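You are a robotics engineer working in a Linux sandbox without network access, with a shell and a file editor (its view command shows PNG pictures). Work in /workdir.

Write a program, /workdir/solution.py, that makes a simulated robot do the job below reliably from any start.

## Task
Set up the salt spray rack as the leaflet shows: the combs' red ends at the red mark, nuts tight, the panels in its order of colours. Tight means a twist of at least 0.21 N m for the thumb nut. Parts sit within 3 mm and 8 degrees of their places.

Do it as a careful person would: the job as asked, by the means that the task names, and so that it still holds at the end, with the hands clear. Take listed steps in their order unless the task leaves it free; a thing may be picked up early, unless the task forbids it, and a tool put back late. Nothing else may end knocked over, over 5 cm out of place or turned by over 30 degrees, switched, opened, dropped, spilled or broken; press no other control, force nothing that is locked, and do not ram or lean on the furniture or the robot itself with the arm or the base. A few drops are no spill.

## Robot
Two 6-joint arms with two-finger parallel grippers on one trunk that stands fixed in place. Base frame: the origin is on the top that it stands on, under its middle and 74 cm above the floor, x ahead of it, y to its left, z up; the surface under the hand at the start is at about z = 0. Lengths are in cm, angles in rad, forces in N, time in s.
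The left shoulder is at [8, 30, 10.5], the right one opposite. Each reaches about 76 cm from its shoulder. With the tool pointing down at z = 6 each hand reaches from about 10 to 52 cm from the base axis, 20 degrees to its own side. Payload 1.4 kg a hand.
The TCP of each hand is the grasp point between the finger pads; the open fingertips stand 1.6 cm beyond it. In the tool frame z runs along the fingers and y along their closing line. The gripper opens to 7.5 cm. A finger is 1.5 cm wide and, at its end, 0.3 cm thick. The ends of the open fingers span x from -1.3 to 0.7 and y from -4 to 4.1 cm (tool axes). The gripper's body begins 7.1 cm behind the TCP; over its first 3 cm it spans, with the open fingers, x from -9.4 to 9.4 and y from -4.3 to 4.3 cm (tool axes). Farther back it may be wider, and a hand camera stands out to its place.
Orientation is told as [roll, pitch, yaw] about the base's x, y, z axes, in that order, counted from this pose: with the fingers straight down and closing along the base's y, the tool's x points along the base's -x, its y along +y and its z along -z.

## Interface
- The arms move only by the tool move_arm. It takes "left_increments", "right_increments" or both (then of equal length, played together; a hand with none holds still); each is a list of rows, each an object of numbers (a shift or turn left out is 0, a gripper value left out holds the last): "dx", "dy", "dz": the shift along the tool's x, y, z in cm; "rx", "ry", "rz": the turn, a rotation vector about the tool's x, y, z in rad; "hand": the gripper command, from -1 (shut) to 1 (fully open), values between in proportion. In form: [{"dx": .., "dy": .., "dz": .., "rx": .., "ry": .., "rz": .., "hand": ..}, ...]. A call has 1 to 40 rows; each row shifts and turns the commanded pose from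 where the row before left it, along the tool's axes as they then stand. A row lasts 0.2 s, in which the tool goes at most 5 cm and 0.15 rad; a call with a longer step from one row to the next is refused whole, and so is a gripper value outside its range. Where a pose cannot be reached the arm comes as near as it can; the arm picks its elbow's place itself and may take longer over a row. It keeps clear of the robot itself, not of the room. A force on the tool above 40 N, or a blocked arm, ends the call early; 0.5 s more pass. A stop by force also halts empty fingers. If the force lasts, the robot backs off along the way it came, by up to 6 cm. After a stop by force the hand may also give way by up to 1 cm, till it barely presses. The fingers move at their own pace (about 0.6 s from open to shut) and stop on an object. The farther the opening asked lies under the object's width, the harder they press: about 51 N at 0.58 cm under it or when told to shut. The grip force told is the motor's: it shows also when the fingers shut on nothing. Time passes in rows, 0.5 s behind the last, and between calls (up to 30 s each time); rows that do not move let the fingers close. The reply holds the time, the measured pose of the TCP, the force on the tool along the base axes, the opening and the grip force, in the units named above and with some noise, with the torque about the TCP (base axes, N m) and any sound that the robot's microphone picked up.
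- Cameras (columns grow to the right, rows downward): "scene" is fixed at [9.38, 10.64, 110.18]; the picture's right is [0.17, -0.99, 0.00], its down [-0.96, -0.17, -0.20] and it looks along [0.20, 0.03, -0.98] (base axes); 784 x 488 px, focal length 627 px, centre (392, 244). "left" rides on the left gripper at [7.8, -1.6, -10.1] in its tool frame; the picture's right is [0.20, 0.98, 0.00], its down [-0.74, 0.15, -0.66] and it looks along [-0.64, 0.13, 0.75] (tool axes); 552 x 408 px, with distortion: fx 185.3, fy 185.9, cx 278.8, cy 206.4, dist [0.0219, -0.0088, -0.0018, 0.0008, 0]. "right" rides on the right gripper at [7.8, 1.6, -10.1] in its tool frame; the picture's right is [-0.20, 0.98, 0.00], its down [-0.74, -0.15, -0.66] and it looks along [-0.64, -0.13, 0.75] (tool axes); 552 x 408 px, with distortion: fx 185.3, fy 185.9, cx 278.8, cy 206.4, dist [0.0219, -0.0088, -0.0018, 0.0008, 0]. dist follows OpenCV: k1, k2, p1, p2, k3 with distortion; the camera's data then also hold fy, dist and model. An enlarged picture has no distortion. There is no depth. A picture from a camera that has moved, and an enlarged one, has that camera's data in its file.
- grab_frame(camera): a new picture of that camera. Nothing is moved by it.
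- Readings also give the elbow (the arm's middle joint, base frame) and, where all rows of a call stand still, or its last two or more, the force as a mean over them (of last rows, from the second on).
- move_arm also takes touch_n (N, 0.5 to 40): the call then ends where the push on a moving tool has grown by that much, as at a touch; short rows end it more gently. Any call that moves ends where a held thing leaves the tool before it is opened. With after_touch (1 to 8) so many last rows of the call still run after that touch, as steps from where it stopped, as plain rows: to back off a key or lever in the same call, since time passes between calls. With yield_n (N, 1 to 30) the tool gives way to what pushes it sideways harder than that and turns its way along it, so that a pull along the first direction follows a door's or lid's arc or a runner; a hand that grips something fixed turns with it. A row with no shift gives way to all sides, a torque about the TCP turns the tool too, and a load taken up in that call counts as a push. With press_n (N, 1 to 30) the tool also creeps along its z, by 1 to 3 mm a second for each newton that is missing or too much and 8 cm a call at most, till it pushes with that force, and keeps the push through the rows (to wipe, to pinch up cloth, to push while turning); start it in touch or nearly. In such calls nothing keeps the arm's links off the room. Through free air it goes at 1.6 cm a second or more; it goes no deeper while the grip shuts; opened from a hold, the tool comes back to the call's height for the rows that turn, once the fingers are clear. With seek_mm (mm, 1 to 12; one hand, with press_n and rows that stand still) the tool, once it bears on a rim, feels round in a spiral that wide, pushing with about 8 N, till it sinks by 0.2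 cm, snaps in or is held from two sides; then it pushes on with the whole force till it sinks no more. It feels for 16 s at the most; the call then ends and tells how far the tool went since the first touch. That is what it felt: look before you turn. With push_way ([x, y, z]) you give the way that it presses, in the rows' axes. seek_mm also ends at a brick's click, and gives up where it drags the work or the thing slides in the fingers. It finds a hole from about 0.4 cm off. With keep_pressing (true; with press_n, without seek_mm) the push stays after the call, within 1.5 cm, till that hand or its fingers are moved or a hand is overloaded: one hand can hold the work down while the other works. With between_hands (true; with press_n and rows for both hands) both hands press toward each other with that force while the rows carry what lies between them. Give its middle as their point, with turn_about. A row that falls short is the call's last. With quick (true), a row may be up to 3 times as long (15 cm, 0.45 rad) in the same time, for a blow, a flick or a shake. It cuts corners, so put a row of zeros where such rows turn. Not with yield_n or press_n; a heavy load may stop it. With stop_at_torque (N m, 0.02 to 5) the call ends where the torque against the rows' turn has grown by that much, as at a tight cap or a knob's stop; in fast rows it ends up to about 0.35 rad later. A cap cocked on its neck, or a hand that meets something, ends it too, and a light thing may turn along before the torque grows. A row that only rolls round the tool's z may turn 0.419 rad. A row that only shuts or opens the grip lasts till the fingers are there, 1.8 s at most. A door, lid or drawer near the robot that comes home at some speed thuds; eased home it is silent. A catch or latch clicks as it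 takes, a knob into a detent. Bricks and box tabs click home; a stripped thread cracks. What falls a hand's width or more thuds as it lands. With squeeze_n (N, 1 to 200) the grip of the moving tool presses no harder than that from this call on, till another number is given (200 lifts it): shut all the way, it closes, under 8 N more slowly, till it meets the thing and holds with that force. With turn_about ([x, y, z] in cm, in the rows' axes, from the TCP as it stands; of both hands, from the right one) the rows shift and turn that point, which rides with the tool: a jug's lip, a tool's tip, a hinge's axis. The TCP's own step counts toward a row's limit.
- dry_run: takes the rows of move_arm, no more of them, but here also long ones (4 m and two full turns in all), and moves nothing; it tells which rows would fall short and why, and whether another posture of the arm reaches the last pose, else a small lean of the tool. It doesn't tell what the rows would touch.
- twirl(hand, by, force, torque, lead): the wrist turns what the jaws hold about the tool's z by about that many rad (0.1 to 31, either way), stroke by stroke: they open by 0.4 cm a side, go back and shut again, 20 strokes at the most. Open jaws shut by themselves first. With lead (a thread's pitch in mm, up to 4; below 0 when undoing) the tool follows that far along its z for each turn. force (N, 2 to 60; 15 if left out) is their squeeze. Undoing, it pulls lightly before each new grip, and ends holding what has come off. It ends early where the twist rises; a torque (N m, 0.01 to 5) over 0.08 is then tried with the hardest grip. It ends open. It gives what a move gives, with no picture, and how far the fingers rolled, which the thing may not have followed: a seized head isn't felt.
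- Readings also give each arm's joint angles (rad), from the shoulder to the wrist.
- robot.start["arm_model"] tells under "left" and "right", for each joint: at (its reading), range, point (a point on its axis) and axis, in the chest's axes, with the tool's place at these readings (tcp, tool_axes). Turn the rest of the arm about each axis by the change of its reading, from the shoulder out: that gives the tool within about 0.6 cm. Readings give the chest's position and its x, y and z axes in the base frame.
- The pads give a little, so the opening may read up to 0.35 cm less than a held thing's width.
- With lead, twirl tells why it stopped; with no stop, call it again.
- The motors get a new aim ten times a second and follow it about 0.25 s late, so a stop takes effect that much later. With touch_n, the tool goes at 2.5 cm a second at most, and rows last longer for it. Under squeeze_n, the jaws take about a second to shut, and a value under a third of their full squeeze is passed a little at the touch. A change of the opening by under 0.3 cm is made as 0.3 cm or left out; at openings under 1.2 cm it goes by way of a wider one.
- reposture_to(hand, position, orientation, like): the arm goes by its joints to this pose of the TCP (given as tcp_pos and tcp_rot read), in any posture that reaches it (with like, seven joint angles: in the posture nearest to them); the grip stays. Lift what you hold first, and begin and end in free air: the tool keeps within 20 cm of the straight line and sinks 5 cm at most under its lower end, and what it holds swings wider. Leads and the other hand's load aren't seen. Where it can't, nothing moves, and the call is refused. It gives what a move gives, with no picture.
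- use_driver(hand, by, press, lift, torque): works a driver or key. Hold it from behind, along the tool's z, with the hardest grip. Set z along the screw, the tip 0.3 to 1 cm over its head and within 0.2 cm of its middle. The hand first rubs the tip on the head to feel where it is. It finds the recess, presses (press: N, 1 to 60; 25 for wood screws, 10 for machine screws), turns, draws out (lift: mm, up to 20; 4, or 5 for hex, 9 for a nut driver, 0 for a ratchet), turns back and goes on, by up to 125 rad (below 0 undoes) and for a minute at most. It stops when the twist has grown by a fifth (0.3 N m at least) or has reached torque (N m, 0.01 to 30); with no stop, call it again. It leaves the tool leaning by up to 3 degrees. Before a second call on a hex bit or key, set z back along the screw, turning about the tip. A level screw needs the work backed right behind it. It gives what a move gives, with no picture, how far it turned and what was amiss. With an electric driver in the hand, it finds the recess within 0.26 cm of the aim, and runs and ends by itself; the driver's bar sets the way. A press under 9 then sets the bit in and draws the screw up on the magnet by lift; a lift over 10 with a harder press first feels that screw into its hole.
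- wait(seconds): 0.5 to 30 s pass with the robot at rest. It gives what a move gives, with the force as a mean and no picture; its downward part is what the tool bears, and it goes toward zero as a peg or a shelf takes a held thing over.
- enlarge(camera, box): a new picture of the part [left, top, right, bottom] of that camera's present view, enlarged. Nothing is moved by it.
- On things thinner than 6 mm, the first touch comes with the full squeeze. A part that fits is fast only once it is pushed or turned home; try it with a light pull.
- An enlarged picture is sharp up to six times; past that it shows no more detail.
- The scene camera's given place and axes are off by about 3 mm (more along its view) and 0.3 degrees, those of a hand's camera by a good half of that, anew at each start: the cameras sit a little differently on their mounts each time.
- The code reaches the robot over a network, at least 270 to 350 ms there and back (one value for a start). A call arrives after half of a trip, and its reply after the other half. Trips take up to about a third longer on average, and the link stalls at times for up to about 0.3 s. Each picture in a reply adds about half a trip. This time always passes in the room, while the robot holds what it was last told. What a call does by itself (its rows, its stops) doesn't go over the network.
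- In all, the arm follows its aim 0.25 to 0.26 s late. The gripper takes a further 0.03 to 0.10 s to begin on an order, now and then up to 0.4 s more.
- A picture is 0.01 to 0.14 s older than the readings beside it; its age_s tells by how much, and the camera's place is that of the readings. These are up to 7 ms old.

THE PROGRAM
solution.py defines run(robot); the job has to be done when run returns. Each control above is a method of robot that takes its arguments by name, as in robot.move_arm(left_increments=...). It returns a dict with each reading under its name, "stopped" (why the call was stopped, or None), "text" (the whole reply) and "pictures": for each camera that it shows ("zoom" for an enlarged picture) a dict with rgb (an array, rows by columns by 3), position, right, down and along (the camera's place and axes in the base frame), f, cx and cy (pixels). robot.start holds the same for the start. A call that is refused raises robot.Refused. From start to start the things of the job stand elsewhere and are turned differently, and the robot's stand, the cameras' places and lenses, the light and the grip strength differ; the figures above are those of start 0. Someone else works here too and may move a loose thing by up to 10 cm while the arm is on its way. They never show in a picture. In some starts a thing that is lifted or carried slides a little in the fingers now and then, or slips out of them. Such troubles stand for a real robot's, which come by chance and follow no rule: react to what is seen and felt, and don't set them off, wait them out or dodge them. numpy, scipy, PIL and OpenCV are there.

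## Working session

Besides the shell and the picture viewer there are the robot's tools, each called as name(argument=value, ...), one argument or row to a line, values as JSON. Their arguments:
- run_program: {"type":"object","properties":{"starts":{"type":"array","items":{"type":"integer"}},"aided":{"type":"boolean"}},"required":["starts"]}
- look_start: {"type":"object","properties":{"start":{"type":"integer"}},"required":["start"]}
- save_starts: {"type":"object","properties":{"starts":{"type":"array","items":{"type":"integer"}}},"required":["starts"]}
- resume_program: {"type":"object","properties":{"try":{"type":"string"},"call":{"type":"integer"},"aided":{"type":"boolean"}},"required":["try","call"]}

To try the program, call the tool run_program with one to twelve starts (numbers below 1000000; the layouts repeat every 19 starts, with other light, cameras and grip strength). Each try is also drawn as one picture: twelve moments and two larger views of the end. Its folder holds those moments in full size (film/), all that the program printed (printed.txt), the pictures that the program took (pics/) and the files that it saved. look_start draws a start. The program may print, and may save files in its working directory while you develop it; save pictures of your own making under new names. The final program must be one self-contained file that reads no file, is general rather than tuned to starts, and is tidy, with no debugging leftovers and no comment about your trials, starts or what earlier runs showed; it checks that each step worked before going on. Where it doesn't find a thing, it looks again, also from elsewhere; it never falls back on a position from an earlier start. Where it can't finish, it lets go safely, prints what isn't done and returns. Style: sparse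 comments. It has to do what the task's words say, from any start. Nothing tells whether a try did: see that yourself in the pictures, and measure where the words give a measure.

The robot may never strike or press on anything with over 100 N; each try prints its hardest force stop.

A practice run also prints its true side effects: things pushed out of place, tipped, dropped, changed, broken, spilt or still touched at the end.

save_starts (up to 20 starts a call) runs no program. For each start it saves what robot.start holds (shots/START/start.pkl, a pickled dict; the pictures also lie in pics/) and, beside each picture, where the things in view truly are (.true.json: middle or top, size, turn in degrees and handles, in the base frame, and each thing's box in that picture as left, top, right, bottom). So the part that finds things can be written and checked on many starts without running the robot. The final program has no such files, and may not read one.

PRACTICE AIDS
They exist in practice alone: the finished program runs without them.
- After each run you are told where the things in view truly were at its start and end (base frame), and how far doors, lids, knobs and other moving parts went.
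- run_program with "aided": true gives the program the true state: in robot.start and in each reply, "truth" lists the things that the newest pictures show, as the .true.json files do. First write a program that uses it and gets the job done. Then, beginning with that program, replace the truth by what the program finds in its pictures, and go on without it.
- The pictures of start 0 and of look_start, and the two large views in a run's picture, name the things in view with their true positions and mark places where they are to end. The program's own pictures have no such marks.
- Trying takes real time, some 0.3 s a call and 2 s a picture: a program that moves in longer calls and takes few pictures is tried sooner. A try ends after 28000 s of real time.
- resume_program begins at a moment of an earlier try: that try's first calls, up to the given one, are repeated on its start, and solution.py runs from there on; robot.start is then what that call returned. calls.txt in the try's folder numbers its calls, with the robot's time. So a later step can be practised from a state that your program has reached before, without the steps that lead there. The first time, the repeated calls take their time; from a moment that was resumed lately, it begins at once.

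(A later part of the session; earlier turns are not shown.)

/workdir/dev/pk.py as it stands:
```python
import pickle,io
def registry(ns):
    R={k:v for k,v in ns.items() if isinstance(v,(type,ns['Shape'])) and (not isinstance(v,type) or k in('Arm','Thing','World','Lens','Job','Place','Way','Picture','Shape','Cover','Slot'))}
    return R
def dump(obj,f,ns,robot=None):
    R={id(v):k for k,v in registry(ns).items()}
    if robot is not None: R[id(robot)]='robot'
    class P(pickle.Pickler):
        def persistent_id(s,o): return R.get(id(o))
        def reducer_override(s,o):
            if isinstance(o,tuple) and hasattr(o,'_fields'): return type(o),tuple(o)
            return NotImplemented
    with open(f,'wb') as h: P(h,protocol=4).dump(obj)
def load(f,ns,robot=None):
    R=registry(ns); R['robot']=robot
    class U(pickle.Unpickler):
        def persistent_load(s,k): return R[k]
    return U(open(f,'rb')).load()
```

run_program(
  starts=[40,42,43,45,47,49,52,53,54,55,60,63],
)

```text
start 40: the program ran to its end; ended at 2042 s after 1315 calls; force stops 0; side effects: none; picture: runs/047_start40/film.png
truly, at the start (base frame, cm): rack base middle [33.5, 31.0, 2.5], turned -89.0 degrees; slotted comb middle [48.4, 43.5, 1.6], turned -90.0 degrees; clamp bar middle [31.3, 8.1, 0.5], turned 1.0 degrees; slotted comb middle [51.7, 20.5, 1.6], turned -89.0 degrees; clamp bar middle [44.5, 6.3, 0.5], turned -53.0 degrees; silver test panel middle [19.7, 59.1, 5.6], turned -65.0 degrees; red test panel middle [14.7, 70.0, 5.6], turned -65.0 degrees; gold test panel middle [23.1, 51.8, 5.6], turned -65.0 degrees; blue test panel middle [16.4, 66.4, 5.6], turned -65.0 degrees; black test panel middle [21.3, 55.8, 5.6], turned -65.0 degrees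; green test panel middle [18.1, 62.7, 5.6], turned -65.0 degrees; fog cylinder middle [18.7, 23.7, 5.0], turned 48.0 degrees; fog funnel middle [22.9, 3.2, 3.9], turned 136.0 degrees; fog cylinder middle [22.2, -15.2, 5.0], turned 80.0 degrees; fog funnel middle [39.6, -4.3, 2.0], turned 135.0 degrees; thumb nut middle [1.4, 13.2, 0.8], turned 77.0 degrees
truly, at the end (base frame, cm): rack base middle [33.0, 30.6, 2.5], turned -91.0 degrees; slotted comb middle [31.6, 30.7, 3.0], turned -91.0 degrees; clamp bar middle [29.6, 44.6, 2.9], turned 89.0 degrees; slotted comb middle [27.1, 30.8, 3.0], turned -91.0 degrees; clamp bar middle [29.0, 16.9, 2.9], turned -92.0 degrees; silver test panel middle [29.4, 38.9, 6.8], turned -91.0 degrees; red test panel middle [29.4, 35.4, 6.8], turned -91.0 degrees; gold test panel middle [29.3, 31.9, 6.8], turned -91.0 degrees; blue test panel middle [29.4, 28.4, 6.8], turned -91.0 degrees; black test panel middle [29.3, 24.9, 6.8], turned -91.0 degrees; green test panel middle [29.0, 21.4, 6.8], turned -91.0 degrees; fog cylinder middle [38.3, 37.9, 6.4], turned 75.0 degrees; fog funnel middle [37.9, 23.0, 11.0], turned -56.0 degrees; fog cylinder middle [37.9, 23.0, 6.4], turned 154.0 degrees; fog funnel middle [38.3, 37.9, 11.0], turned -15.0 degrees; thumb nut middle [29.0, 16.9, 4.2], turned -20.0 degrees
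trying anew: the left arm was stopped: stopped in row 23 (left hand): the held thing left the tool; the commanded pose is now the measured one
trying anew: the left arm was stopped: stopped in row 12 (left hand): the held thing left the tool; the commanded pose is now the measured one
trying anew: the left arm was stopped: stopped in row 15 (left hand): the held thing left the tool; the commanded pose is now the measured one
trying anew: the left arm was stopped: stopped in row 15 (left hand): the held thing left the tool; the commanded pose is now the measured one
the green panel does not sit well
trying anew: the right arm would fall short
missing [] 1315

start 42: the program ran to its end; ended at 1938 s after 1257 calls; force stops 0; side effects: none; picture: runs/047_start42/film.png
truly, at the start (base frame, cm): rack base middle [31.1, 21.8, 2.5], turned -89.0 degrees; slotted comb middle [45.7, 44.0, 1.6], turned -79.0 degrees; clamp bar middle [27.8, -31.6, 0.5], turned 45.0 degrees; slotted comb middle [43.5, 7.3, 1.6], turned -89.0 degrees; clamp bar middle [34.7, -7.8, 0.5], turned 92.0 degrees; silver test panel middle [27.9, 53.1, 5.6], turned -70.0 degrees; red test panel middle [23.8, 64.4, 5.6], turned -70.0 degrees; gold test panel middle [30.7, 45.6, 5.6], turned -70.0 degrees; blue test panel middle [25.2, 60.6, 5.6], turned -70.0 degrees; black test panel middle [29.2, 49.6, 5.6], turned -70.0 degrees; green test panel middle [26.6, 56.8, 5.6], turned -70.0 degrees; fog cylinder middle [33.9, -0.2, 5.0], turned 18.0 degrees; fog funnel middle [21.9, -0.8, 3.9], turned -82.0 degrees; fog cylinder middle [54.3, -4.4, 5.0], turned 124.0 degrees; fog funnel middle [43.5, -19.7, 3.9], turned -154.0 degrees; thumb nut middle [13.8, -1.6, 0.8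], turned 7.0 degrees
truly, at the end (base frame, cm): rack base middle [31.0, 22.0, 2.5], turned -89.0 degrees; slotted comb middle [29.4, 21.9, 3.0], turned -89.0 degrees; clamp bar middle [27.6, 8.0, 2.9], turned 91.0 degrees; slotted comb middle [25.1, 21.8, 3.0], turned -89.0 degrees; clamp bar middle [27.0, 35.7, 2.9], turned 91.0 degrees; silver test panel middle [27.1, 30.0, 6.9], turned -90.0 degrees; red test panel middle [27.1, 26.5, 6.9], turned -90.0 degrees; gold test panel middle [27.4, 23.0, 6.9], turned -90.0 degrees; blue test panel middle [27.4, 19.5, 6.9], turned -90.0 degrees; black test panel middle [27.4, 16.0, 6.9], turned -90.0 degrees; green test panel middle [27.4, 12.5, 6.9], turned -90.0 degrees; fog cylinder middle [35.9, 29.6, 6.4], turned 79.0 degrees; fog funnel middle [35.9, 29.6, 11.0], turned -71.0 degrees; fog cylinder middle [36.2, 14.6, 6.4], turned 156.0 degrees; fog funnel middle [36.2, 14.6, 11.0], turned -122.0 degrees; thumb nut middle [27.5, 8.1, 4.2], turned 121.0 degrees
trying anew: the fingers do not get round the green panel
missing [] 1257

start 43: the program ran to its end; ended at 1888 s after 1199 calls; force stops 0; side effects: none; picture: runs/047_start43/film.png
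truly, at the start (base frame, cm): rack base middle [33.4, 31.8, 2.5], turned -89.0 degrees; slotted comb middle [44.5, 47.5, 1.6], turned -90.0 degrees; clamp bar middle [56.0, 6.3, 0.5], turned -149.0 degrees; slotted comb middle [44.5, 12.5, 1.6], turned -90.0 degrees; clamp bar middle [15.6, 7.6, 0.5], turned -100.0 degrees; silver test panel middle [31.8, 63.2, 5.6], turned -96.0 degrees; red test panel middle [33.0, 75.2, 5.6], turned -96.0 degrees; gold test panel middle [31.0, 55.3, 5.6], turned -96.0 degrees; blue test panel middle [32.6, 71.2, 5.6], turned -96.0 degrees; black test panel middle [31.4, 59.6, 5.6], turned -96.0 degrees; green test panel middle [32.2, 67.2, 5.6], turned -96.0 degrees; fog cylinder middle [55.7, -8.0, 5.0], turned 90.0 degrees; fog cylinder middle [20.7, -9.7, 5.0], turned 162.0 degrees; fog funnel middle [26.4, -21.4, 3.9], turned -77.0 degrees; thumb nut middle [11.2, -1.1, 0.8], turned 84.0 degrees; thumb nut middle [24.9, -2.9, 0.8], turned -23.0 degrees
truly, at the end (base frame, cm): rack base middle [33.2, 31.9, 2.5], turned -89.0 degrees; slotted comb middle [27.4, 31.8, 3.0], turned -89.0 degrees; clamp bar middle [29.8, 18.0, 2.9], turned -90.0 degrees; slotted comb middle [31.7, 31.9, 3.0], turned -89.0 degrees; clamp bar middle [29.4, 45.6, 2.9], turned -90.0 degrees; silver test panel middle [29.6, 39.9, 6.9], turned -89.0 degrees; red test panel middle [29.5, 36.4, 6.9], turned -89.0 degrees; gold test panel middle [29.5, 32.9, 6.9], turned -89.0 degrees; blue test panel middle [29.5, 29.4, 6.9], turned -89.0 degrees; black test panel middle [29.6, 25.9, 6.9], turned -89.0 degrees; green test panel middle [29.7, 22.4, 6.9], turned -89.0 degrees; fog cylinder middle [38.5, 24.5, 6.4], turned 166.0 degrees; fog funnel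 middle [38.3, 39.4, 11.0], turned 178.0 degrees; fog cylinder middle [38.3, 39.4, 6.4], turned -92.0 degrees; fog funnel middle [38.5, 24.5, 11.1], turned -32.0 degrees; thumb nut middle [29.4, 45.6, 4.2], turned 59.0 degrees
missing [] 1199

start 45: the program ran to its end; ended at 2234 s after 1359 calls; force stops 0; side effects: none; picture: runs/047_start45/film.png
truly, at the start (base frame, cm): rack base middle [22.1, -24.6, 2.5], turned -92.0 degrees; slotted comb middle [42.4, 6.2, 1.6], turned -109.0 degrees; clamp bar middle [44.8, -66.7, 0.5], turned -70.0 degrees; slotted comb middle [46.5, -32.7, 1.6], turned -91.0 degrees; clamp bar middle [11.1, -60.9, 0.5], turned -67.0 degrees; silver test panel middle [28.3, 5.5, 5.6], turned -79.0 degrees; red test panel middle [26.1, 17.3, 5.6], turned -79.0 degrees; gold test panel middle [29.7, -2.3, 5.6], turned -79.0 degrees; blue test panel middle [26.8, 13.4, 5.6], turned -79.0 degrees; black test panel middle [28.9, 1.9, 5.6], turned -79.0 degrees; green test panel middle [27.5, 9.5, 5.6], turned -79.0 degrees; fog cylinder middle [34.5, -47.8, 5.0], turned -109.0 degrees; fog funnel middle [39.3, -35.4, 3.9], turned -97.0 degrees; fog cylinder middle [31.2, -74.1, 5.0], turned -176.0 degrees; fog funnel middle [41.0, -71.7, 1.6], turned -55.0 degrees; thumb nut middle [6.8, -48.8, 0.8], turned 27.0 degrees
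truly, at the end (base frame, cm): rack base middle [22.1, -24.5, 2.5], turned -92.0 degrees; slotted comb middle [16.2, -24.3, 3.0], turned -92.0 degrees; clamp bar middle [17.9, -38.2, 2.9], turned 88.0 degrees; slotted comb middle [20.6, -24.5, 3.0], turned -92.0 degrees; clamp bar middle [18.8, -10.6, 2.9], turned 88.0 degrees; silver test panel middle [18.8, -16.3, 6.8], turned -92.0 degrees; red test panel middle [18.5, -19.8, 6.8], turned -92.0 degrees; gold test panel middle [18.6, -23.3, 6.8], turned -92.0 degrees; blue test panel middle [18.5, -26.8, 6.8], turned -92.0 degrees; black test panel middle [18.3, -30.3, 6.8], turned -92.0 degrees; green test panel middle [18.2, -33.8, 6.8], turned -92.0 degrees; fog cylinder middle [27.4, -17.2, 6.4], turned -81.0 degrees; fog funnel middle [27.4, -17.2, 11.1], turned 52.0 degrees; fog cylinder middle [27.0, -32.1, 6.4], turned -103.0 degrees; fog funnel middle [27.0, -32.1, 11.0], turned -13.0 degrees; thumb nut middle [17.9, -38.2, 4.2], turned -18.0 degrees
missing [] 1359

start 47: the program ran to its end; ended at 2014 s after 1274 calls; force stops 0; side effects: none; picture: runs/047_start47/film.png
truly, at the start (base frame, cm): rack base middle [24.8, 32.4, 2.5], turned -92.0 degrees; slotted comb middle [40.7, 47.7, 1.6], turned -91.0 degrees; clamp bar middle [24.1, 3.0, 0.5], turned 94.0 degrees; slotted comb middle [36.9, 10.8, 1.6], turned -91.0 degrees; clamp bar middle [1.6, 15.7, 0.5], turned -75.0 degrees; silver test panel middle [27.2, 61.6, 5.6], turned -83.0 degrees; red test panel middle [25.8, 73.5, 5.6], turned -83.0 degrees; gold test panel middle [28.1, 53.6, 5.6], turned -83.0 degrees; blue test panel middle [26.3, 69.5, 5.6], turned -83.0 degrees; black test panel middle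 [27.6, 57.9, 5.6], turned -83.0 degrees; green test panel middle [26.8, 65.5, 5.6], turned -83.0 degrees; fog cylinder middle [48.0, -1.9, 5.0], turned 171.0 degrees; fog funnel middle [18.1, -19.5, 3.9], turned -11.0 degrees; fog cylinder middle [39.5, -21.6, 5.0], turned -32.0 degrees; fog funnel middle [28.7, 6.9, 3.9], turned 134.0 degrees; thumb nut middle [12.1, 2.1, 0.8], turned 42.0 degrees
truly, at the end (base frame, cm): rack base middle [24.7, 32.5, 2.5], turned -92.0 degrees; slotted comb middle [23.2, 32.5, 3.0], turned -92.0 degrees; clamp bar middle [21.6, 46.3, 2.9], turned 87.0 degrees; slotted comb middle [18.8, 32.6, 3.0], turned -92.0 degrees; clamp bar middle [20.4, 18.9, 2.9], turned 87.0 degrees; silver test panel middle [21.4, 40.7, 6.8], turned -92.0 degrees; red test panel middle [21.3, 37.2, 6.8], turned 88.0 degrees; gold test panel middle [21.1, 33.7, 6.8], turned -92.0 degrees; blue test panel middle [21.0, 30.2, 6.8], turned -92.0 degrees; black test panel middle [20.9, 26.7, 6.8], turned -92.0 degrees; green test panel middle [20.8, 23.2, 6.8], turned -92.0 degrees; fog cylinder middle [30.1, 39.8, 6.4], turned -87.0 degrees; fog funnel middle [29.6, 24.8, 11.0], turned 42.0 degrees; fog cylinder middle [29.6, 24.8, 6.4], turned 72.0 degrees; fog funnel middle [30.1, 39.8, 11.0], turned -27.0 degrees; thumb nut middle [21.5, 46.4, 4.2], turned 93.0 degrees
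missing [] 1274

start 49: the program ran to its end; ended at 2351 s after 1465 calls; force stops 0; side effects: none; picture: runs/047_start49/film.png
truly, at the start (base frame, cm): rack base middle [26.8, -18.6, 2.5], turned -80.0 degrees; slotted comb middle [51.9, -11.0, 1.6], turned -89.0 degrees; clamp bar middle [25.6, -44.0, 0.5], turned 60.0 degrees; slotted comb middle [47.0, -38.9, 1.6], turned -86.0 degrees; clamp bar middle [43.3, -72.7, 0.5], turned -171.0 degrees; silver test panel middle [20.5, 10.2, 5.6], turned -81.0 degrees; red test panel middle [18.5, 22.0, 5.6], turned -81.0 degrees; gold test panel middle [21.8, 2.3, 5.6], turned -81.0 degrees; blue test panel middle [19.2, 18.1, 5.6], turned -81.0 degrees; black test panel middle [21.1, 6.6, 5.6], turned -81.0 degrees; green test panel middle [19.9, 14.1, 5.6], turned -81.0 degrees; fog cylinder middle [40.6, -43.2, 5.0], turned -145.0 degrees; fog funnel middle [27.1, -53.4, 3.9], turned 153.0 degrees; fog cylinder middle [13.2, -50.8, 5.0], turned -168.0 degrees; fog funnel middle [39.3, -72.3, 3.9], turned -57.0 degrees; thumb nut middle [3.5, -50.5, 0.8], turned 148.0 degrees
truly, at the end (base frame, cm): rack base middle [27.0, -18.6, 2.5], turned -81.0 degrees; slotted comb middle [21.2, -19.5, 3.0], turned -81.0 degrees; clamp bar middle [21.2, -5.6, 2.9], turned 100.0 degrees; slotted comb middle [25.6, -18.9, 3.0], turned -81.0 degrees; clamp bar middle [25.5, -32.8, 2.9], turned -80.0 degrees; silver test panel middle [22.0, -11.2, 6.9], turned -82.0 degrees; red test panel middle [22.6, -14.6, 6.9], turned -82.0 degrees; gold test panel middle [23.1, -18.1, 6.9], turned -82.0 degrees; blue test panel middle [23.8, -21.5, 6.9], turned -82.0 degrees; black test panel middle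 [25.7, -26.8, 7.8], turned -82.0 degrees; green test panel middle [24.9, -28.5, 6.9], turned -82.0 degrees; fog cylinder middle [40.6, -43.2, 5.0], turned -145.0 degrees; fog funnel middle [27.1, -53.4, 3.9], turned 153.0 degrees; fog cylinder middle [13.2, -50.8, 5.0], turned -168.0 degrees; fog funnel middle [46.4, -15.9, 1.7], turned 101.0 degrees; thumb nut middle [25.6, -32.8, 4.2], turned 145.0 degrees
the black panel does not sit well
the blue panel does not sit well
trying anew: the right arm was stopped: stopped in row 6 (right hand): the held thing left the tool; the commanded pose is now the measured one
the black panel has left the hand
trying anew: the base or a black panel is not found
trying anew: the black panel is not where it was
trying anew: the black panel is not where it was
trying anew: the black panel is not where it was
trying anew: the black panel is not where it was
trying anew: the base or a black panel is not found
trying anew: the base or a black panel is not found
trying anew: the black panel is not where it was
trying anew: the black panel is not where it was
trying anew: the fingers missed the black panel
exit 1465
missing ['funnel', 'funnel', 'cylinder', 'cylinder', 'blue panel', 'black panel'] 1465

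start 52: the program ran to its end; ended at 2089 s after 1337 calls; force stops 0; side effects: none; picture: runs/047_start52/film.png
truly, at the start (base frame, cm): rack base middle [31.0, 21.8, 2.5], turned -89.0 degrees; slotted comb middle [44.7, 34.1, 1.6], turned -89.0 degrees; clamp bar middle [19.2, -28.7, 0.5], turned 107.0 degrees; slotted comb middle [43.5, -2.3, 1.6], turned 86.0 degrees; clamp bar middle [36.8, -5.0, 0.5], turned -8.0 degrees; silver test panel middle [32.0, 52.2, 5.6], turned -66.0 degrees; red test panel middle [27.1, 63.1, 5.6], turned -66.0 degrees; gold test panel middle [35.3, 44.9, 5.6], turned -66.0 degrees; blue test panel middle [28.7, 59.5, 5.6], turned -66.0 degrees; black test panel middle [33.5, 48.9, 5.6], turned -66.0 degrees; green test panel middle [30.4, 55.9, 5.6], turned -66.0 degrees; fog cylinder middle [29.1, -33.0, 5.0], turned -61.0 degrees; fog funnel middle [17.7, -20.8, 3.9], turned -40.0 degrees; fog cylinder middle [13.9, 6.8, 5.0], turned -103.0 degrees; fog funnel middle [16.8, -3.4, 3.9], turned 70.0 degrees; thumb nut middle [27.3, -8.6, 0.8], turned -144.0 degrees
truly, at the end (base frame, cm): rack base middle [30.9, 21.9, 2.5], turned -89.0 degrees; slotted comb middle [29.4, 21.8, 3.0], turned -89.0 degrees; clamp bar middle [27.5, 8.0, 2.9], turned 91.0 degrees; slotted comb middle [25.1, 21.7, 3.0], turned -89.0 degrees; clamp bar middle [26.9, 35.6, 2.9], turned 90.0 degrees; silver test panel middle [27.0, 29.9, 6.8], turned -89.0 degrees; red test panel middle [27.1, 26.4, 6.8], turned -89.0 degrees; gold test panel middle [27.1, 22.9, 6.8], turned -89.0 degrees; blue test panel middle [27.3, 19.4, 6.8], turned -89.0 degrees; black test panel middle [27.4, 15.9, 6.8], turned -89.0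 degrees; green test panel middle [27.4, 12.4, 6.8], turned -89.0 degrees; fog cylinder middle [36.2, 14.5, 6.4], turned 19.0 degrees; fog funnel middle [36.2, 14.5, 11.0], turned 19.0 degrees; fog cylinder middle [35.9, 29.5, 6.4], turned -57.0 degrees; fog funnel middle [35.9, 29.5, 11.0], turned 160.0 degrees; thumb nut middle [26.9, 35.6, 4.2], turned 69.0 degrees
the black panel does not sit well
the red panel does not sit well
missing [] 1337

start 53: the program ran to its end; ended at 2094 s after 1286 calls; force stops 0; side effects: none; picture: runs/047_start53/film.png
truly, at the start (base frame, cm): rack base middle [20.1, -5.6, 2.5], turned 88.0 degrees; slotted comb middle [48.0, 7.4, 1.6], turned -87.0 degrees; clamp bar middle [56.1, -44.9, 0.5], turned -51.0 degrees; slotted comb middle [44.5, -17.5, 1.6], turned -90.0 degrees; clamp bar middle [21.5, -26.6, 0.5], turned -121.0 degrees; silver test panel middle [34.1, 23.2, 5.6], turned -81.0 degrees; red test panel middle [32.3, 35.1, 5.6], turned -81.0 degrees; gold test panel middle [35.3, 15.3, 5.6], turned -81.0 degrees; blue test panel middle [32.9, 31.1, 5.6], turned -81.0 degrees; black test panel middle [34.6, 19.6, 5.6], turned -81.0 degrees; green test panel middle [33.5, 27.2, 5.6], turned -81.0 degrees; fog cylinder middle [36.9, 3.5, 5.0], turned -44.0 degrees; fog funnel middle [25.7, -50.9, 3.9], turned 155.0 degrees; fog cylinder middle [36.2, -7.9, 5.0], turned -30.0 degrees; fog funnel middle [37.9, -27.9, 3.9], turned -23.0 degrees; thumb nut middle [21.9, -36.7, 0.8], turned -104.0 degrees
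truly, at the end (base frame, cm): rack base middle [20.0, -5.6, 2.5], turned 88.0 degrees; slotted comb middle [25.9, -5.8, 3.0], turned 88.0 degrees; clamp bar middle [24.2, 7.9, 2.9], turned -92.0 degrees; slotted comb middle [21.5, -5.7, 3.0], turned 88.0 degrees; clamp bar middle [23.1, -19.6, 2.9], turned -92.0 degrees; silver test panel middle [23.3, -13.9, 6.8], turned -92.0 degrees; red test panel middle [23.6, -10.4, 6.8], turned -92.0 degrees; gold test panel middle [23.6, -6.9, 6.8], turned -92.0 degrees; blue test panel middle [23.9, -3.4, 6.8], turned -92.0 degrees; black test panel middle [23.9, 0.1, 6.8], turned -92.0 degrees; green test panel middle [24.2, 3.6, 6.8], turned -92.0 degrees; fog cylinder middle [15.1, 2.2, 6.4], turned -61.0 degrees; fog funnel middle [14.5, -12.9, 11.1], turned -117.0 degrees; fog cylinder middle [14.5, -13.0, 6.4], turned 12.0 degrees; fog funnel middle [15.2, 2.2, 11.1], turned 51.0 degrees; thumb nut middle [24.2, 8.0, 4.2], turned -128.0 degrees
trying anew: the right arm was stopped: stopped in row 23 (right hand): the held thing left the tool; the commanded pose is now the measured one
the black panel does not sit well
the gold panel does not sit well
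missing [] 1286

start 54: the program ran to its end; ended at 2375 s after 1464 calls; force stops 0; side effects: none; picture: runs/047_start54/film.png
truly, at the start (base frame, cm): rack base middle [20.2, -2.9, 2.5], turned 86.0 degrees; slotted comb middle [46.4, 18.8, 1.6], turned -101.0 degrees; clamp bar middle [33.2, -26.8, 0.5], turned 30.0 degrees; slotted comb middle [49.5, -30.0, 1.6], turned 87.0 degrees; clamp bar middle [41.6, -39.6, 0.5], turned 27.0 degrees; silver test panel middle [34.7, 28.3, 5.6], turned -89.0 degrees; red test panel middle [34.5, 40.3, 5.6], turned -89.0 degrees; gold test panel middle [34.8, 20.3, 5.6], turned -89.0 degrees; blue test panel middle [34.6, 36.3, 5.6], turned -89.0 degrees; black test panel middle [34.7, 24.7, 5.6], turned -89.0 degrees; green test panel middle [34.6, 32.3, 5.6], turned -89.0 degrees; fog cylinder middle [36.1, -5.5, 5.0], turned -102.0 degrees; fog funnel middle [30.6, -52.7, 3.9], turned -52.0 degrees; fog cylinder middle [34.8, -15.3, 5.0], turned -108.0 degrees; thumb nut middle [26.8, -44.0, 0.8], turned -38.0 degrees; thumb nut middle [11.0, -41.4, 0.8], turned 53.0 degrees
truly, at the end (base frame, cm): rack base middle [20.3, -2.9, 2.5], turned 86.0 degrees; slotted comb middle [21.8, -3.0, 3.0], turned 86.0 degrees; clamp bar middle [23.1, -16.9, 2.9], turned 86.0 degrees; slotted comb middle [26.2, -3.3, 3.0], turned 86.0 degrees; clamp bar middle [25.0, 10.5, 2.9], turned 86.0 degrees; silver test panel middle [23.6, -11.3, 6.8], turned -94.0 degrees; red test panel middle [23.8, -7.8, 6.8], turned -94.0 degrees; gold test panel middle [24.0, -4.3, 6.8], turned -94.0 degrees; blue test panel middle [24.3, -0.8, 6.8], turned -94.0 degrees; black test panel middle [24.5, 2.7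, 6.8], turned -94.0 degrees; green test panel middle [24.8, 6.2, 6.8], turned -94.0 degrees; fog cylinder middle [15.8, 5.0, 6.4], turned -59.0 degrees; fog funnel middle [14.8, -10.0, 11.0], turned -59.0 degrees; fog cylinder middle [14.8, -10.0, 6.4], turned -3.0 degrees; fog funnel middle [15.9, 5.1, 11.0], turned -178.0 degrees; thumb nut middle [23.1, -16.9, 4.2], turned -177.0 degrees
trying anew: the right arm was stopped: stopped in row 25 (right hand): the held thing left the tool; the commanded pose is now the measured one
the blue panel does not sit well
the silver panel does not sit well
trying anew: the cylinder does not go into its place
missing [] 1464

start 55: the program ran to its end; ended at 1764 s after 1436 calls; force stops 0; side effects: none; picture: runs/047_start55/film.png
truly, at the start (base frame, cm): rack base middle [25.5, 25.4, 2.5], turned -82.0 degrees; slotted comb middle [45.9, 47.4, 1.6], turned -100.0 degrees; clamp bar middle [48.3, 13.5, 0.5], turned -3.0 degrees; slotted comb middle [44.2, 5.6, 1.6], turned -92.0 degrees; clamp bar middle [7.1, -9.7, 0.5], turned 123.0 degrees; silver test panel middle [17.4, 54.0, 5.6], turned -88.0 degrees; red test panel middle [17.0, 66.0, 5.6], turned -88.0 degrees; gold test panel middle [17.7, 46.0, 5.6], turned -88.0 degrees; blue test panel middle [17.1, 62.0, 5.6], turned -88.0 degrees; black test panel middle [17.6, 50.3, 5.6], turned -88.0 degrees; green test panel middle [17.3, 58.0, 5.6], turned -88.0 degrees; fog cylinder middle [35.4, 0.6, 5.0], turned 0.0 degrees; fog funnel middle [27.2, 0.0, 3.9], turned 68.0 degrees; fog cylinder middle [46.1, -23.8, 5.0], turned -55.0 degrees; fog funnel middle [27.4, -19.0, 3.9], turned 102.0 degrees; thumb nut middle [16.1, -1.1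, 0.8], turned -160.0 degrees
truly, at the end (base frame, cm): rack base middle [25.5, 25.5, 2.5], turned -82.0 degrees; slotted comb middle [19.6, 24.6, 3.0], turned -82.0 degrees; clamp bar middle [19.8, 38.7, 2.9], turned -84.0 degrees; slotted comb middle [24.0, 25.3, 3.0], turned -82.0 degrees; clamp bar middle [12.7, -7.4, 1.0], turned 114.0 degrees; silver test panel middle [17.4, 54.0, 5.6], turned -88.0 degrees; red test panel middle [17.0, 66.0, 5.6], turned -88.0 degrees; gold test panel middle [17.7, 46.0, 5.6], turned -88.0 degrees; blue test panel middle [17.1, 62.0, 5.6], turned -88.0 degrees; black test panel middle [17.6, 50.3, 5.6], turned -88.0 degrees; green test panel middle [17.3, 58.0, 5.6], turned -88.0 degrees; fog cylinder middle [35.4, 0.6, 5.0], turned 0.0 degrees; fog funnel middle [27.2, 0.0, 3.9], turned 68.0 degrees; fog cylinder middle [46.1, -23.8, 5.0], turned -55.0 degrees; fog funnel middle [27.4, -19.0, 3.9], turned 102.0 degrees; thumb nut middle [16.1, -1.1, 0.8], turned -160.0 degrees
trying anew: the bar does not go into its place
trying anew: the fingers do not get round the bar
trying anew: out of reach of the left arm
trying anew: the bar does not go into its place
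trying anew: the bar does not go into its place
trying anew: the bar does not go into its place
trying anew: the bar does not go into its place
trying anew: the bar does not go into its place
trying anew: the left arm would fall short
trying anew: the fingers do not get round the bar
trying anew: the fingers missed the bar
exit 1436
missing ['funnel', 'funnel', 'cylinder', 'cylinder', 'nut', 'nut', 'bar', 'bar', 'red panel', 'blue panel', 'green panel', 'silver panel', 'black panel', 'gold panel'] 1436

start 60: the program ran to its end; ended at 2272 s after 1436 calls; force stops 0; side effects: none; picture: runs/047_start60/film.png
truly, at the start (base frame, cm): rack base middle [25.4, 9.4, 2.5], turned -96.0 degrees; slotted comb middle [41.9, 30.3, 1.6], turned -95.0 degrees; clamp bar middle [20.9, -12.8, 0.5], turned -50.0 degrees; slotted comb middle [47.2, -6.1, 1.6], turned -93.0 degrees; clamp bar middle [7.8, -17.2, 0.5], turned -115.0 degrees; silver test panel middle [21.1, 42.8, 5.6], turned -107.0 degrees; red test panel middle [24.6, 54.3, 5.6], turned -107.0 degrees; gold test panel middle [18.7, 35.2, 5.6], turned -107.0 degrees; blue test panel middle [23.4, 50.5, 5.6], turned -107.0 degrees; black test panel middle [20.0, 39.3, 5.6], turned -107.0 degrees; green test panel middle [22.2, 46.7, 5.6], turned -107.0 degrees; fog cylinder middle [55.1, -20.7, 5.0], turned 89.0 degrees; fog funnel middle [22.7, -39.8, 3.9], turned 139.0 degrees; fog cylinder middle [36.3, -21.1, 5.0], turned -58.0 degrees; fog funnel middle [42.2, -39.1, 3.9], turned -168.0 degrees; thumb nut middle [15.8, -24.7, 0.8], turned 171.0 degrees
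truly, at the end (base frame, cm): rack base middle [25.7, 9.5, 2.5], turned -99.0 degrees; slotted comb middle [24.2, 9.8, 3.0], turned -99.0 degrees; clamp bar middle [24.2, 23.7, 2.9], turned -99.0 degrees; slotted comb middle [19.9, 10.5, 3.0], turned -99.0 degrees; clamp bar middle [19.8, -3.5, 2.9], turned 80.0 degrees; silver test panel middle [23.4, 18.2, 6.8], turned -99.0 degrees; red test panel middle [22.8, 14.7, 6.8], turned -99.0 degrees; gold test panel middle [22.1, 11.3, 6.8], turned -99.0 degrees; blue test panel middle [21.6, 7.8, 6.8], turned -99.0 degrees; black test panel middle [21.0, 4.4, 6.8], turned -99.0 degrees; green test panel middle [20.5, 0.9, 6.8], turned -99.0 degrees; fog cylinder middle [29.5, 1.4, 6.4], turned -85.0 degrees; fog funnel middle [31.9, 16.2, 11.1], turned -20.0 degrees; fog cylinder middle [31.9, 16.2, 6.4], turned 113.0 degrees; fog funnel middle [29.5, 1.4, 11.0], turned -115.0 degrees; thumb nut middle [19.8, -3.5, 4.2], turned 134.0 degrees
trying anew: the bar is not where it was
the gold panel does not sit well
the green panel does not sit well
missing [] 1436

start 63: the program ran to its end; ended at 2882 s after 1933 calls; force stops 0; side effects: none; picture: runs/047_start63/film.png
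truly, at the start (base frame, cm): rack base middle [31.2, 22.8, 2.5], turned -87.0 degrees; slotted comb middle [45.8, 47.2, 1.6], turned -91.0 degrees; clamp bar middle [30.1, -1.2, 0.5], turned 163.0 degrees; slotted comb middle [45.4, 15.3, 1.6], turned -91.0 degrees; clamp bar middle [38.4, -1.5, 0.5], turned 76.0 degrees; silver test panel middle [26.0, 52.8, 5.6], turned -53.0 degrees; red test panel middle [18.7, 62.3, 5.6], turned -53.0 degrees; gold test panel middle [30.9, 46.4, 5.6], turned -53.0 degrees; blue test panel middle [21.2, 59.1, 5.6], turned -53.0 degrees; black test panel middle [28.3, 49.9, 5.6], turned -53.0 degrees; green test panel middle [23.6, 56.0, 5.6], turned -53.0 degrees; fog cylinder middle [15.4, 16.3, 5.0], turned 50.0 degrees; fog funnel middle [15.4, -11.2, 3.9], turned 86.0 degrees; fog cylinder middle [27.5, -26.2, 5.0], turned -126.0 degrees; fog funnel middle [32.0, -11.8, 3.9], turned -96.0 degrees; thumb nut middle [24.6, -8.8, 0.8], turned 171.0 degrees
truly, at the end (base frame, cm): rack base middle [31.0, 22.9, 2.5], turned -87.0 degrees; slotted comb middle [25.1, 22.7, 3.0], turned -87.0 degrees; clamp bar middle [28.0, 9.0, 2.9], turned -87.0 degrees; slotted comb middle [29.4, 22.9, 3.0], turned -87.0 degrees; clamp bar middle [26.6, 36.5, 2.9], turned 92.0 degrees; silver test panel middle [26.9, 30.9, 6.8], turned -87.0 degrees; red test panel middle [27.0, 27.4, 6.8], turned -87.0 degrees; gold test panel middle [27.3, 23.9, 6.8], turned 93.0 degrees; blue test panel middle [27.4, 20.4, 6.8], turned -87.0 degrees; black test panel middle [27.6, 16.9, 6.8], turned -87.0 degrees; green test panel middle [27.8, 13.4, 6.8], turned -87.0 degrees; fog cylinder middle [35.7, 30.7, 6.4], turned 78.0 degrees; fog funnel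 middle [35.7, 30.7, 11.0], turned -162.0 degrees; fog cylinder middle [36.4, 15.7, 6.4], turned -64.0 degrees; fog funnel middle [36.4, 15.7, 11.1], turned -46.0 degrees; thumb nut middle [26.6, 36.5, 4.2], turned -110.0 degrees
the gold panel does not sit well
trying anew: the right arm would fall short
trying anew: the right arm would fall short
trying anew: the gold panel does not go into its place
trying anew: the gold panel does not go into its place
trying anew: the gold panel does not go into its place
trying anew: the right arm would fall short
trying anew: out of reach of the right arm
the green panel does not sit well
missing [] 1933
```

```bash
cd /workdir; cat dev/tr.py; cat dev/lg.sh; ls runs/047_start55; ls runs/047_start55/st | head -5; cat runs/047_start55/printed.txt | head -30
```

```text
# truth: bars a,b ; combs a,b ; panels silver red gold blue black green
import numpy as np
T={
30:([20.7,-5.7,25.4,-32.9],[20.9,-19.6,25.3,-18.9],[21.6,-11.2,22.4,-14.7,22.9,-18.1,23.4,-21.6,24.2,-25.0,24.6,-28.5],[33.0,-25.1,30.4,-10.4]),
33:([27.0,35.5,27.4,8.0],[29.4,21.9,25.0,21.8],[26.9,29.9,27.0,26.4,27.1,22.9,27.6,19.4,27.3,15.9,27.3,12.4],[36.1,14.3,35.8,29.4]),
37:([26.1,40.3,27.3,12.6],[28.9,26.6,24.5,26.4],[26.2,34.6,26.4,31.1,26.9,27.6,26.7,24.1,27.0,20.6,27.3,17.1],[35.7,19.4,35.2,34.2]),
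38:([25.3,32.2,22.7,4.7],[26.2,18.3,21.9,18.7],[25.0,26.6,24.3,23.1,24.1,19.6,23.9,16.1,23.7,12.6,23.1,9.2],[33.5,25.1,32.1,10.2]),
39:([26.9,25.4,27.9,-2.1],[29.7,11.7,25.3,11.6],[27.1,19.8,27.3,16.3,27.5,12.8,27.5,9.3,27.7,5.8,27.7,2.3],[36.1,19.4,36.5,4.5]),
46:([25.8,-6.4,18.2,-33.0],[19.9,-19.1,24.1,-20.3],[24.2,-11.9,23.2,-15.2,22.2,-18.6,21.3,-22.0,20.3,-25.3,19.4,-28.7],[32.5,-14.9,28.4,-29.3]),
48:([27.3,3.2,26.9,-24.4],[24.9,-10.6,29.3,-10.7],[27.2,-2.6,27.3,-6.1,27.2,-9.6,27.0,-13.1,27.0,-16.6,26.9,-20.1],[35.9,-3.3,35.8,-18.3]),
50:([24.9,44.6,23.7,17.0],[22.0,30.9,26.4,30.7],[24.5,38.9,24.4,35.4,24.3,31.9,24.1,28.4,24.0,24.9,23.9,21.4],[32.6,22.9,33.4,37.9]),
51:([27.9,-6.4,28.9,-33.9],[26.3,-20.2,30.7,-20.1],[28.3,-12.1,28.2,-15.6,28.3,-19.1,28.5,-22.6,28.6,-26.1,28.8,-29.6],[37.6,-27.3,37.1,-12.3])}
def lateral(s):
    b,c,p,_=[np.reshape(v,(-1,2)) for v in T[s]]
    ex=(b[1]-b[0])/np.linalg.norm(b[1]-b[0]); ey=np.array([-ex[1],ex[0]]); o=(b.mean(0)+c.mean(0))/2
    return (p-o)@ey
if __name__=='__main__':
    import re
    for s in T:
        L=open(f'../runs/044_start{s}/log.txt').read().split('\n'); print(s)
        cur=None; rec={}
        for i,l in enumerate(L):
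            m=re.search(r'(line_up|leave) \w+ (\w+) panel',l)
            if m: cur=m[2]; rec.setdefault(cur,[]).append(m[1][:2]+('@'+l.split()[0] if m[1]=='line_up' else ''))
            if re.search(r'deliver\*|pick\*|inspect\*',l): cur=None
            m=re.search(r'= watch (\w+) \[\s*(\S+)\s+(\S+)\s+(\S+?)\s*\]',l)
            if m and cur: rec[cur].append(m[3]+('' if m[1]=='True' else '?'))
        for c,t in zip('silver red gold blue black green'.split(),lateral(s)): print('   %-6s true %5.2f '%(c,t),' '.join(rec.get(c,[])))
#!/bin/bash
# lg.sh RUN FROM TO [extra-exclude]
awk -v a=$2 -v b=$3 '$1>=a && $1<=b' /workdir/runs/$1/log.txt | grep -v "${4:- glide\| open\| shut\| look \| park}" | sed -E 's/ +/ /g; s/place\([a-z]+ \[[^]]*\]\)//; s/ sd .*//; s/\[ /[/g; s/ \]/]/g' | cut -c1-${W:-150}
calls.txt
film
film.png
log.txt
pics
printed.txt
solution.py
st
job0.pkl
job1294.pkl
job1313.pkl
job1328.pkl
job1347.pkl
trying anew: the bar does not go into its place
trying anew: the fingers do not get round the bar
trying anew: out of reach of the left arm
trying anew: the bar does not go into its place
trying anew: the bar does not go into its place
trying anew: the bar does not go into its place
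trying anew: the bar does not go into its place
trying anew: the bar does not go into its place
trying anew: the left arm would fall short
trying anew: the fingers do not get round the bar
trying anew: the fingers missed the bar
exit 1436
missing ['funnel', 'funnel', 'cylinder', 'cylinder', 'nut', 'nut', 'bar', 'bar', 'red panel', 'blue panel', 'green panel', 'silver panel', 'black panel', 'gold panel'] 1436
```

```bash
cd /workdir/dev; export OMP_NUM_THREADS=1; cat > tr2.py <<'E'
import numpy as np,sys
T={
40:([29.6,44.6,29.0,16.9],[31.6,30.7,27.1,30.8],[29.4,38.9,29.4,35.4,29.3,31.9,29.4,28.4,29.3,24.9,29.0,21.4]),
42:([27.0,35.7,27.6,8.0],[29.4,21.9,25.1,21.8],[27.1,30.0,27.1,26.5,27.4,23.0,27.4,19.5,27.4,16.0,27.4,12.5]),
43:([29.4,45.6,29.8,18.0],[27.4,31.8,31.7,31.9],[29.6,39.9,29.5,36.4,29.5,32.9,29.5,29.4,29.6,25.9,29.7,22.4]),
45:([18.8,-10.6,17.9,-38.2],[16.2,-24.3,20.6,-24.5],[18.8,-16.3,18.5,-19.8,18.6,-23.3,18.5,-26.8,18.3,-30.3,18.2,-33.8]),
47:([21.6,46.3,20.4,18.9],[23.2,32.5,18.8,32.6],[21.4,40.7,21.3,37.2,21.1,33.7,21.0,30.2,20.9,26.7,20.8,23.2]),
49:([21.2,-5.6,25.5,-32.8],[21.2,-19.5,25.6,-18.9],[22.0,-11.2,22.6,-14.6,23.1,-18.1,23.8,-21.5,25.7,-26.8,24.9,-28.5]),
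52:([26.9,35.6,27.5,8.0],[29.4,21.8,25.1,21.7],[27.0,29.9,27.1,26.4,27.1,22.9,27.3,19.4,27.4,15.9,27.4,12.4]),
53:([23.1,-19.6,24.2,7.9],[25.9,-5.8,21.5,-5.7],[23.3,-13.9,23.6,-10.4,23.6,-6.9,23.9,-3.4,23.9,0.1,24.2,3.6]),
54:([23.1,-16.9,25.0,10.5],[21.8,-3.0,26.2,-3.3],[23.6,-11.3,23.8,-7.8,24.0,-4.3,24.3,-0.8,24.5,2.7,24.8,6.2]),
60:([24.2,23.7,19.8,-3.5],[24.2,9.8,19.9,10.5],[23.4,18.2,22.8,14.7,22.1,11.3,21.6,7.8,21.0,4.4,20.5,0.9]),
63:([26.6,36.5,28.0,9.0],[25.1,22.7,29.4,22.9],[26.9,30.9,27.0,27.4,27.3,23.9,27.4,20.4,27.6,16.9,27.8,13.4])}
def lateral(t):
    b,c,p=[np.reshape(v,(-1,2)) for v in t]
    ex=(b[1]-b[0])/np.linalg.norm(b[1]-b[0]); ey=np.array([-ex[1],ex[0]]); o=(b.mean(0)+c.mean(0))/2
    return (p-o)@ey
if __name__=='__main__':
    for s in T: print(s,lateral(T[s]).round(2))
    print(np.mean([lateral(T[s]) for s in T if s!=49]),np.std([lateral(T[s]) for s in T if s!=49]))
E
python tr2.py; grep -n "deliver\*\|insert\*\|pick\*\|set_down\*\|TROUBLE" ../runs/047_start55/log.txt | sed -E 's/ +/ /g' | cut -c1-130 | head -40
```

```text
40 [-0.1  -0.03 -0.05  0.13  0.1  -0.12]
42 [ 0.   -0.07  0.15  0.07 -0.   -0.08]
43 [ 0.14 -0.01 -0.06 -0.11 -0.06 -0.01]
45 [ 0.16 -0.02  0.19  0.2   0.12  0.13]
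47 [0.04 0.1  0.05 0.1  0.16 0.21]
49 [-0.11 -0.05 -0.1   0.06  1.11  0.05]
52 [-0.05 -0.02 -0.1   0.02  0.05 -0.03]
53 [ 0.05 -0.11  0.03 -0.13  0.01 -0.15]
54 [-0.14 -0.1  -0.05 -0.11 -0.07 -0.12]
60 [ 0.07  0.03 -0.11 -0.05 -0.1  -0.03]
63 [ 0.04 -0.04  0.08  0.    0.03  0.05]
0.004788407459088514 0.0948021599222729
36: 27 40s deliver* [comb7 comb8] place(base [ 0. -1.5 1.4])
39: 27 40s pick* comb8 way(0.6 left f61 t0 o3.2)
55: 41 62s insert* comb8 place(base [ 0. -1.5 1.4]) [0. 0. 0.]
91: 72 95s deliver* [comb7] place(base [ 0. -5.9 1.4])
93: 72 95s pick* comb7 way(1.2 left f80 t0 o3.2)
109: 85 116s insert* comb7 place(base [ 0. -5.9 1.4]) [0. 0. 0.]
174: 158 195s deliver* [bar11 bar12] place(base [-13.8 -3.7 2.9])
177: 158 195s pick* bar12 way(0.7 left f161 t3 o4.0)
193: 173 221s insert* bar12 place(base [-13.8 -3.7 2.9]) [0. 0. 0.]
220: 194 249s pick* bar11 way(1.0 left f108 t0 o4.0)
236: 207 271s insert* bar11 place(base [-13.8 -3.7 2.9]) [0. 0. 0.]
327: 293 377s enter TROUBLE the bar does not go into its place
330: 295 381s insert TROUBLE the bar does not go into its place
372: 337 446s grasp TROUBLE the fingers do not get round the bar
375: 339 451s hand_over TROUBLE the fingers do not get round the bar
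385: 344 458s grasp TROUBLE out of reach of the left arm
387: 344 458s hand_over TROUBLE out of reach of the left arm
389: 345 459s set_down* bar11 place(None [16.39 -8.36 0.5 ]) [0. 0. 0.5]
402: 356 480s pick* bar11 way(0.3 left f265 t0 o4.0)
419: 378 520s insert* bar11 place(base [-13.8 -3.7 2.9]) [0. 0. 0.]
516: 469 631s enter TROUBLE the bar does not go into its place
519: 471 635s insert TROUBLE the bar does not go into its place
522: 472 636s insert* bar11 place(base [-13.8 -3.7 2.9]) [0. 0. 0.]
619: 577 761s enter TROUBLE the bar does not go into its place
622: 579 765s insert TROUBLE the bar does not go into its place
625: 580 766s insert* bar11 place(base [-13.8 -3.7 2.9]) [0. 0. 0.]
750: 834 1056s enter TROUBLE the bar does not go into its place
753: 835 1058s insert TROUBLE the bar does not go into its place
755: 836 1059s set_down* bar11 place(None [31.32 49.95 0. ]) [0. 0. 0.5]
768: 847 1074s pick* bar11 way(0.9 left f226 t3 o4.0)
784: 861 1092s insert* bar11 place(base [-13.8 -3.7 2.9]) [0. 0. 0.]
887: 983 1234s enter TROUBLE the bar does not go into its place
890: 985 1238s insert TROUBLE the bar does not go into its place
893: 986 1239s insert* bar11 place(base [-13.8 -3.7 2.9]) [0. 0. 0.]
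1026:1291 1564s enter TROUBLE the bar does not go into its place
1029:1293 1567s insert TROUBLE the bar does not go into its place
1032:1294 1568s insert* bar11 place(base [-13.8 -3.7 2.9]) [0. 0. 0.]
1049:1309 1584s glide TROUBLE the left arm would fall short
1050:1309 1584s push_home TROUBLE the left arm would fall short
1051:1309 1584s enter TROUBLE the left arm would fall short
```

```bash
cd /workdir/dev; W=130 ./lg.sh 047_start55 173 225 ' glide\| open\| shut\| park\| travel\|settle\|resync' | head -60; cat lk.py | head -30
```

```text
 173 221s plan bar12 [1.82 way(0.0 left f161 t0 o0.0) [[0. 0. 0.]]]
 173 221s insert* bar12  [0. 0. 0.]
 173 221s bring left bar12  [0. 0. 0.]
 176 228s look left {leaflet0:True base1:True block2:True comb7:True comb8:True bar12:True green panel16:True silver panel17:True 
 177 228s look left zoom {base1:True comb7:True comb8:True bar12:True}
 177 228s = watch True [0.01 0.16 6.64] [-0.36 0.09 0.27]
 179 233s enter left bar12  .
 180 233s look left zoom {base1:True comb7:True comb8:True bar12:True}
 180 233s = watch True [-0.12 0.07 3.1] [0.07 0.19 -0.01]
 183 237s touch -0.42 [0.05 -0.13 1.91] [-2.5 -0.8 -0.1] aim [0. 0.] [0.02 0.02]
 183 237s push_home left bar12  .
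 189 243s look left zoom {base1:True comb7:True comb8:True bar12:True}
 189 243s = watch True [-0.01 -0.1 0.1] [-0.59 -0.16 0.08]
 189 243s leave left bar12 
 190 245s let_go left bar12
 194 249s look left zoom {base1:True comb7:True comb8:True bar12:True}
 194 249s = watch True [0.03 -0.17 0.41] [-0.26 -0.07 -0.17]
 194 249s plan bar11 [3.53 way(1.0 left f108 t0 o4.0) [[0. 0. 0.]]]
 194 249s plan bar12 [6.47 way(2.8 left f218 t3 o4.0) [[0. 0. 0.]]]
 194 249s pick* bar11 way(1.0 left f108 t0 o4.0)
 194 249s grasp bar11 way(1.0 left f108 t0 o4.0)
 198 260s look left {nut10:True bar11:True}
 199 260s look left zoom {bar11:True}
 202 264s look left zoom {bar11:True}
 206 271s check_hold left
 206 271s find_again left bar11
 207 271s plan bar11 [2.73 way(0.0 left f108 t0 o0.0) [[0. 0. 0.]]]
 207 271s insert* bar11  [0. 0. 0.]
 207 271s bring left bar11  [0. 0. 0.]
 211 282s look left {leaflet0:True base1:True block2:True comb7:True comb8:True bar11:True bar12:True blue panel15:True green pane
 212 282s look left zoom {base1:True comb7:True comb8:True bar12:True bar11:True}
 212 282s = watch True [0.19 -0.12 6.84] [-0.67 -0.04 0.24]
 214 287s enter left bar11  .
 215 287s look left zoom {base1:True comb7:True comb8:True bar12:True bar11:True}
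 215 287s = watch True [-0.12 -0.04 3.] [-0.21 0.21 -0.08]
 218 291s touch -0.47 [0.09 -0.17 1.84] [-2.79 -1.1 -0.05] aim [0. 0.] [0.05 0.02]
 218 291s push_home left bar11  .
 222 296s look left zoom {base1:True comb7:True comb8:True bar12:True bar11:True}
 222 296s = watch True [0.01 -0.12 1.16] [-2.21 0.06 0.13]
 225 299s look left zoom {base1:True comb7:True comb8:True bar11:True}
 225 299s = watch True [0.03 -0.15 1.15] [-1.82 0.48 -0.03]
from viz import *
import pk,json,os
def state(run,n):
    j=pk.load(f'../runs/{run}/st/look{n}.pkl',vars(TT)); j.world.P=j.world.P.astype(float); return j
def data(run,n):
    L=sorted(glob.glob(f'../runs/{run}/pics/*.json')); base=int(open(f'../runs/{run}/calls.txt').readline().split()[0])
    looks=sorted(int(f.split('look')[-1][:-4]) for f in glob.glob(f'../runs/{run}/st/look*.pkl'))
    L=[f for f in L if not f.split('/')[-1].startswith('000')]; L.sort(key=lambda f:int(f.split('/')[-1].split('_')[0]))
    f=L[len(L)-len(looks)+looks.index(n)]; d=json.load(open(f)); d['rgb']=cv2.imread(f[:-4]+'png')[:,:,::-1].copy(); return d
def picture(run,n):
    j=state(run,n); w=j.world; d=data(run,n)
    eye=min(w.cameras.values(),key=lambda c:norm((c.lens.given if c.parent is None else c.parent.tool(c.parent.q)@c.mount)[:3,3]-d['position']))
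    p=Picture(d,eye)
    if eye.parent: eye.parent.note(eye.parent.q,p.given@inv(eye.mount))
    w.age(); return j,p
if __name__=='__main__':
    ims=[]; run=sys.argv[1]
    for a in sys.argv[2:]:
        raw=a.endswith('r'); n=int(a.rstrip('rb')); j,p=picture(run,n)
        if not raw and not a.endswith('b'): j.world.review(p)
        im=overlay(j.world,p,552/p.size[0]) if not raw else cv2.resize(p.rgb,None,fx=552/p.size[0],fy=552/p.size[0]); cv2.putText(im,a,(4,16),0,0.6,(255,255,0),2); ims.append(im)
    tile(ims,2)
```

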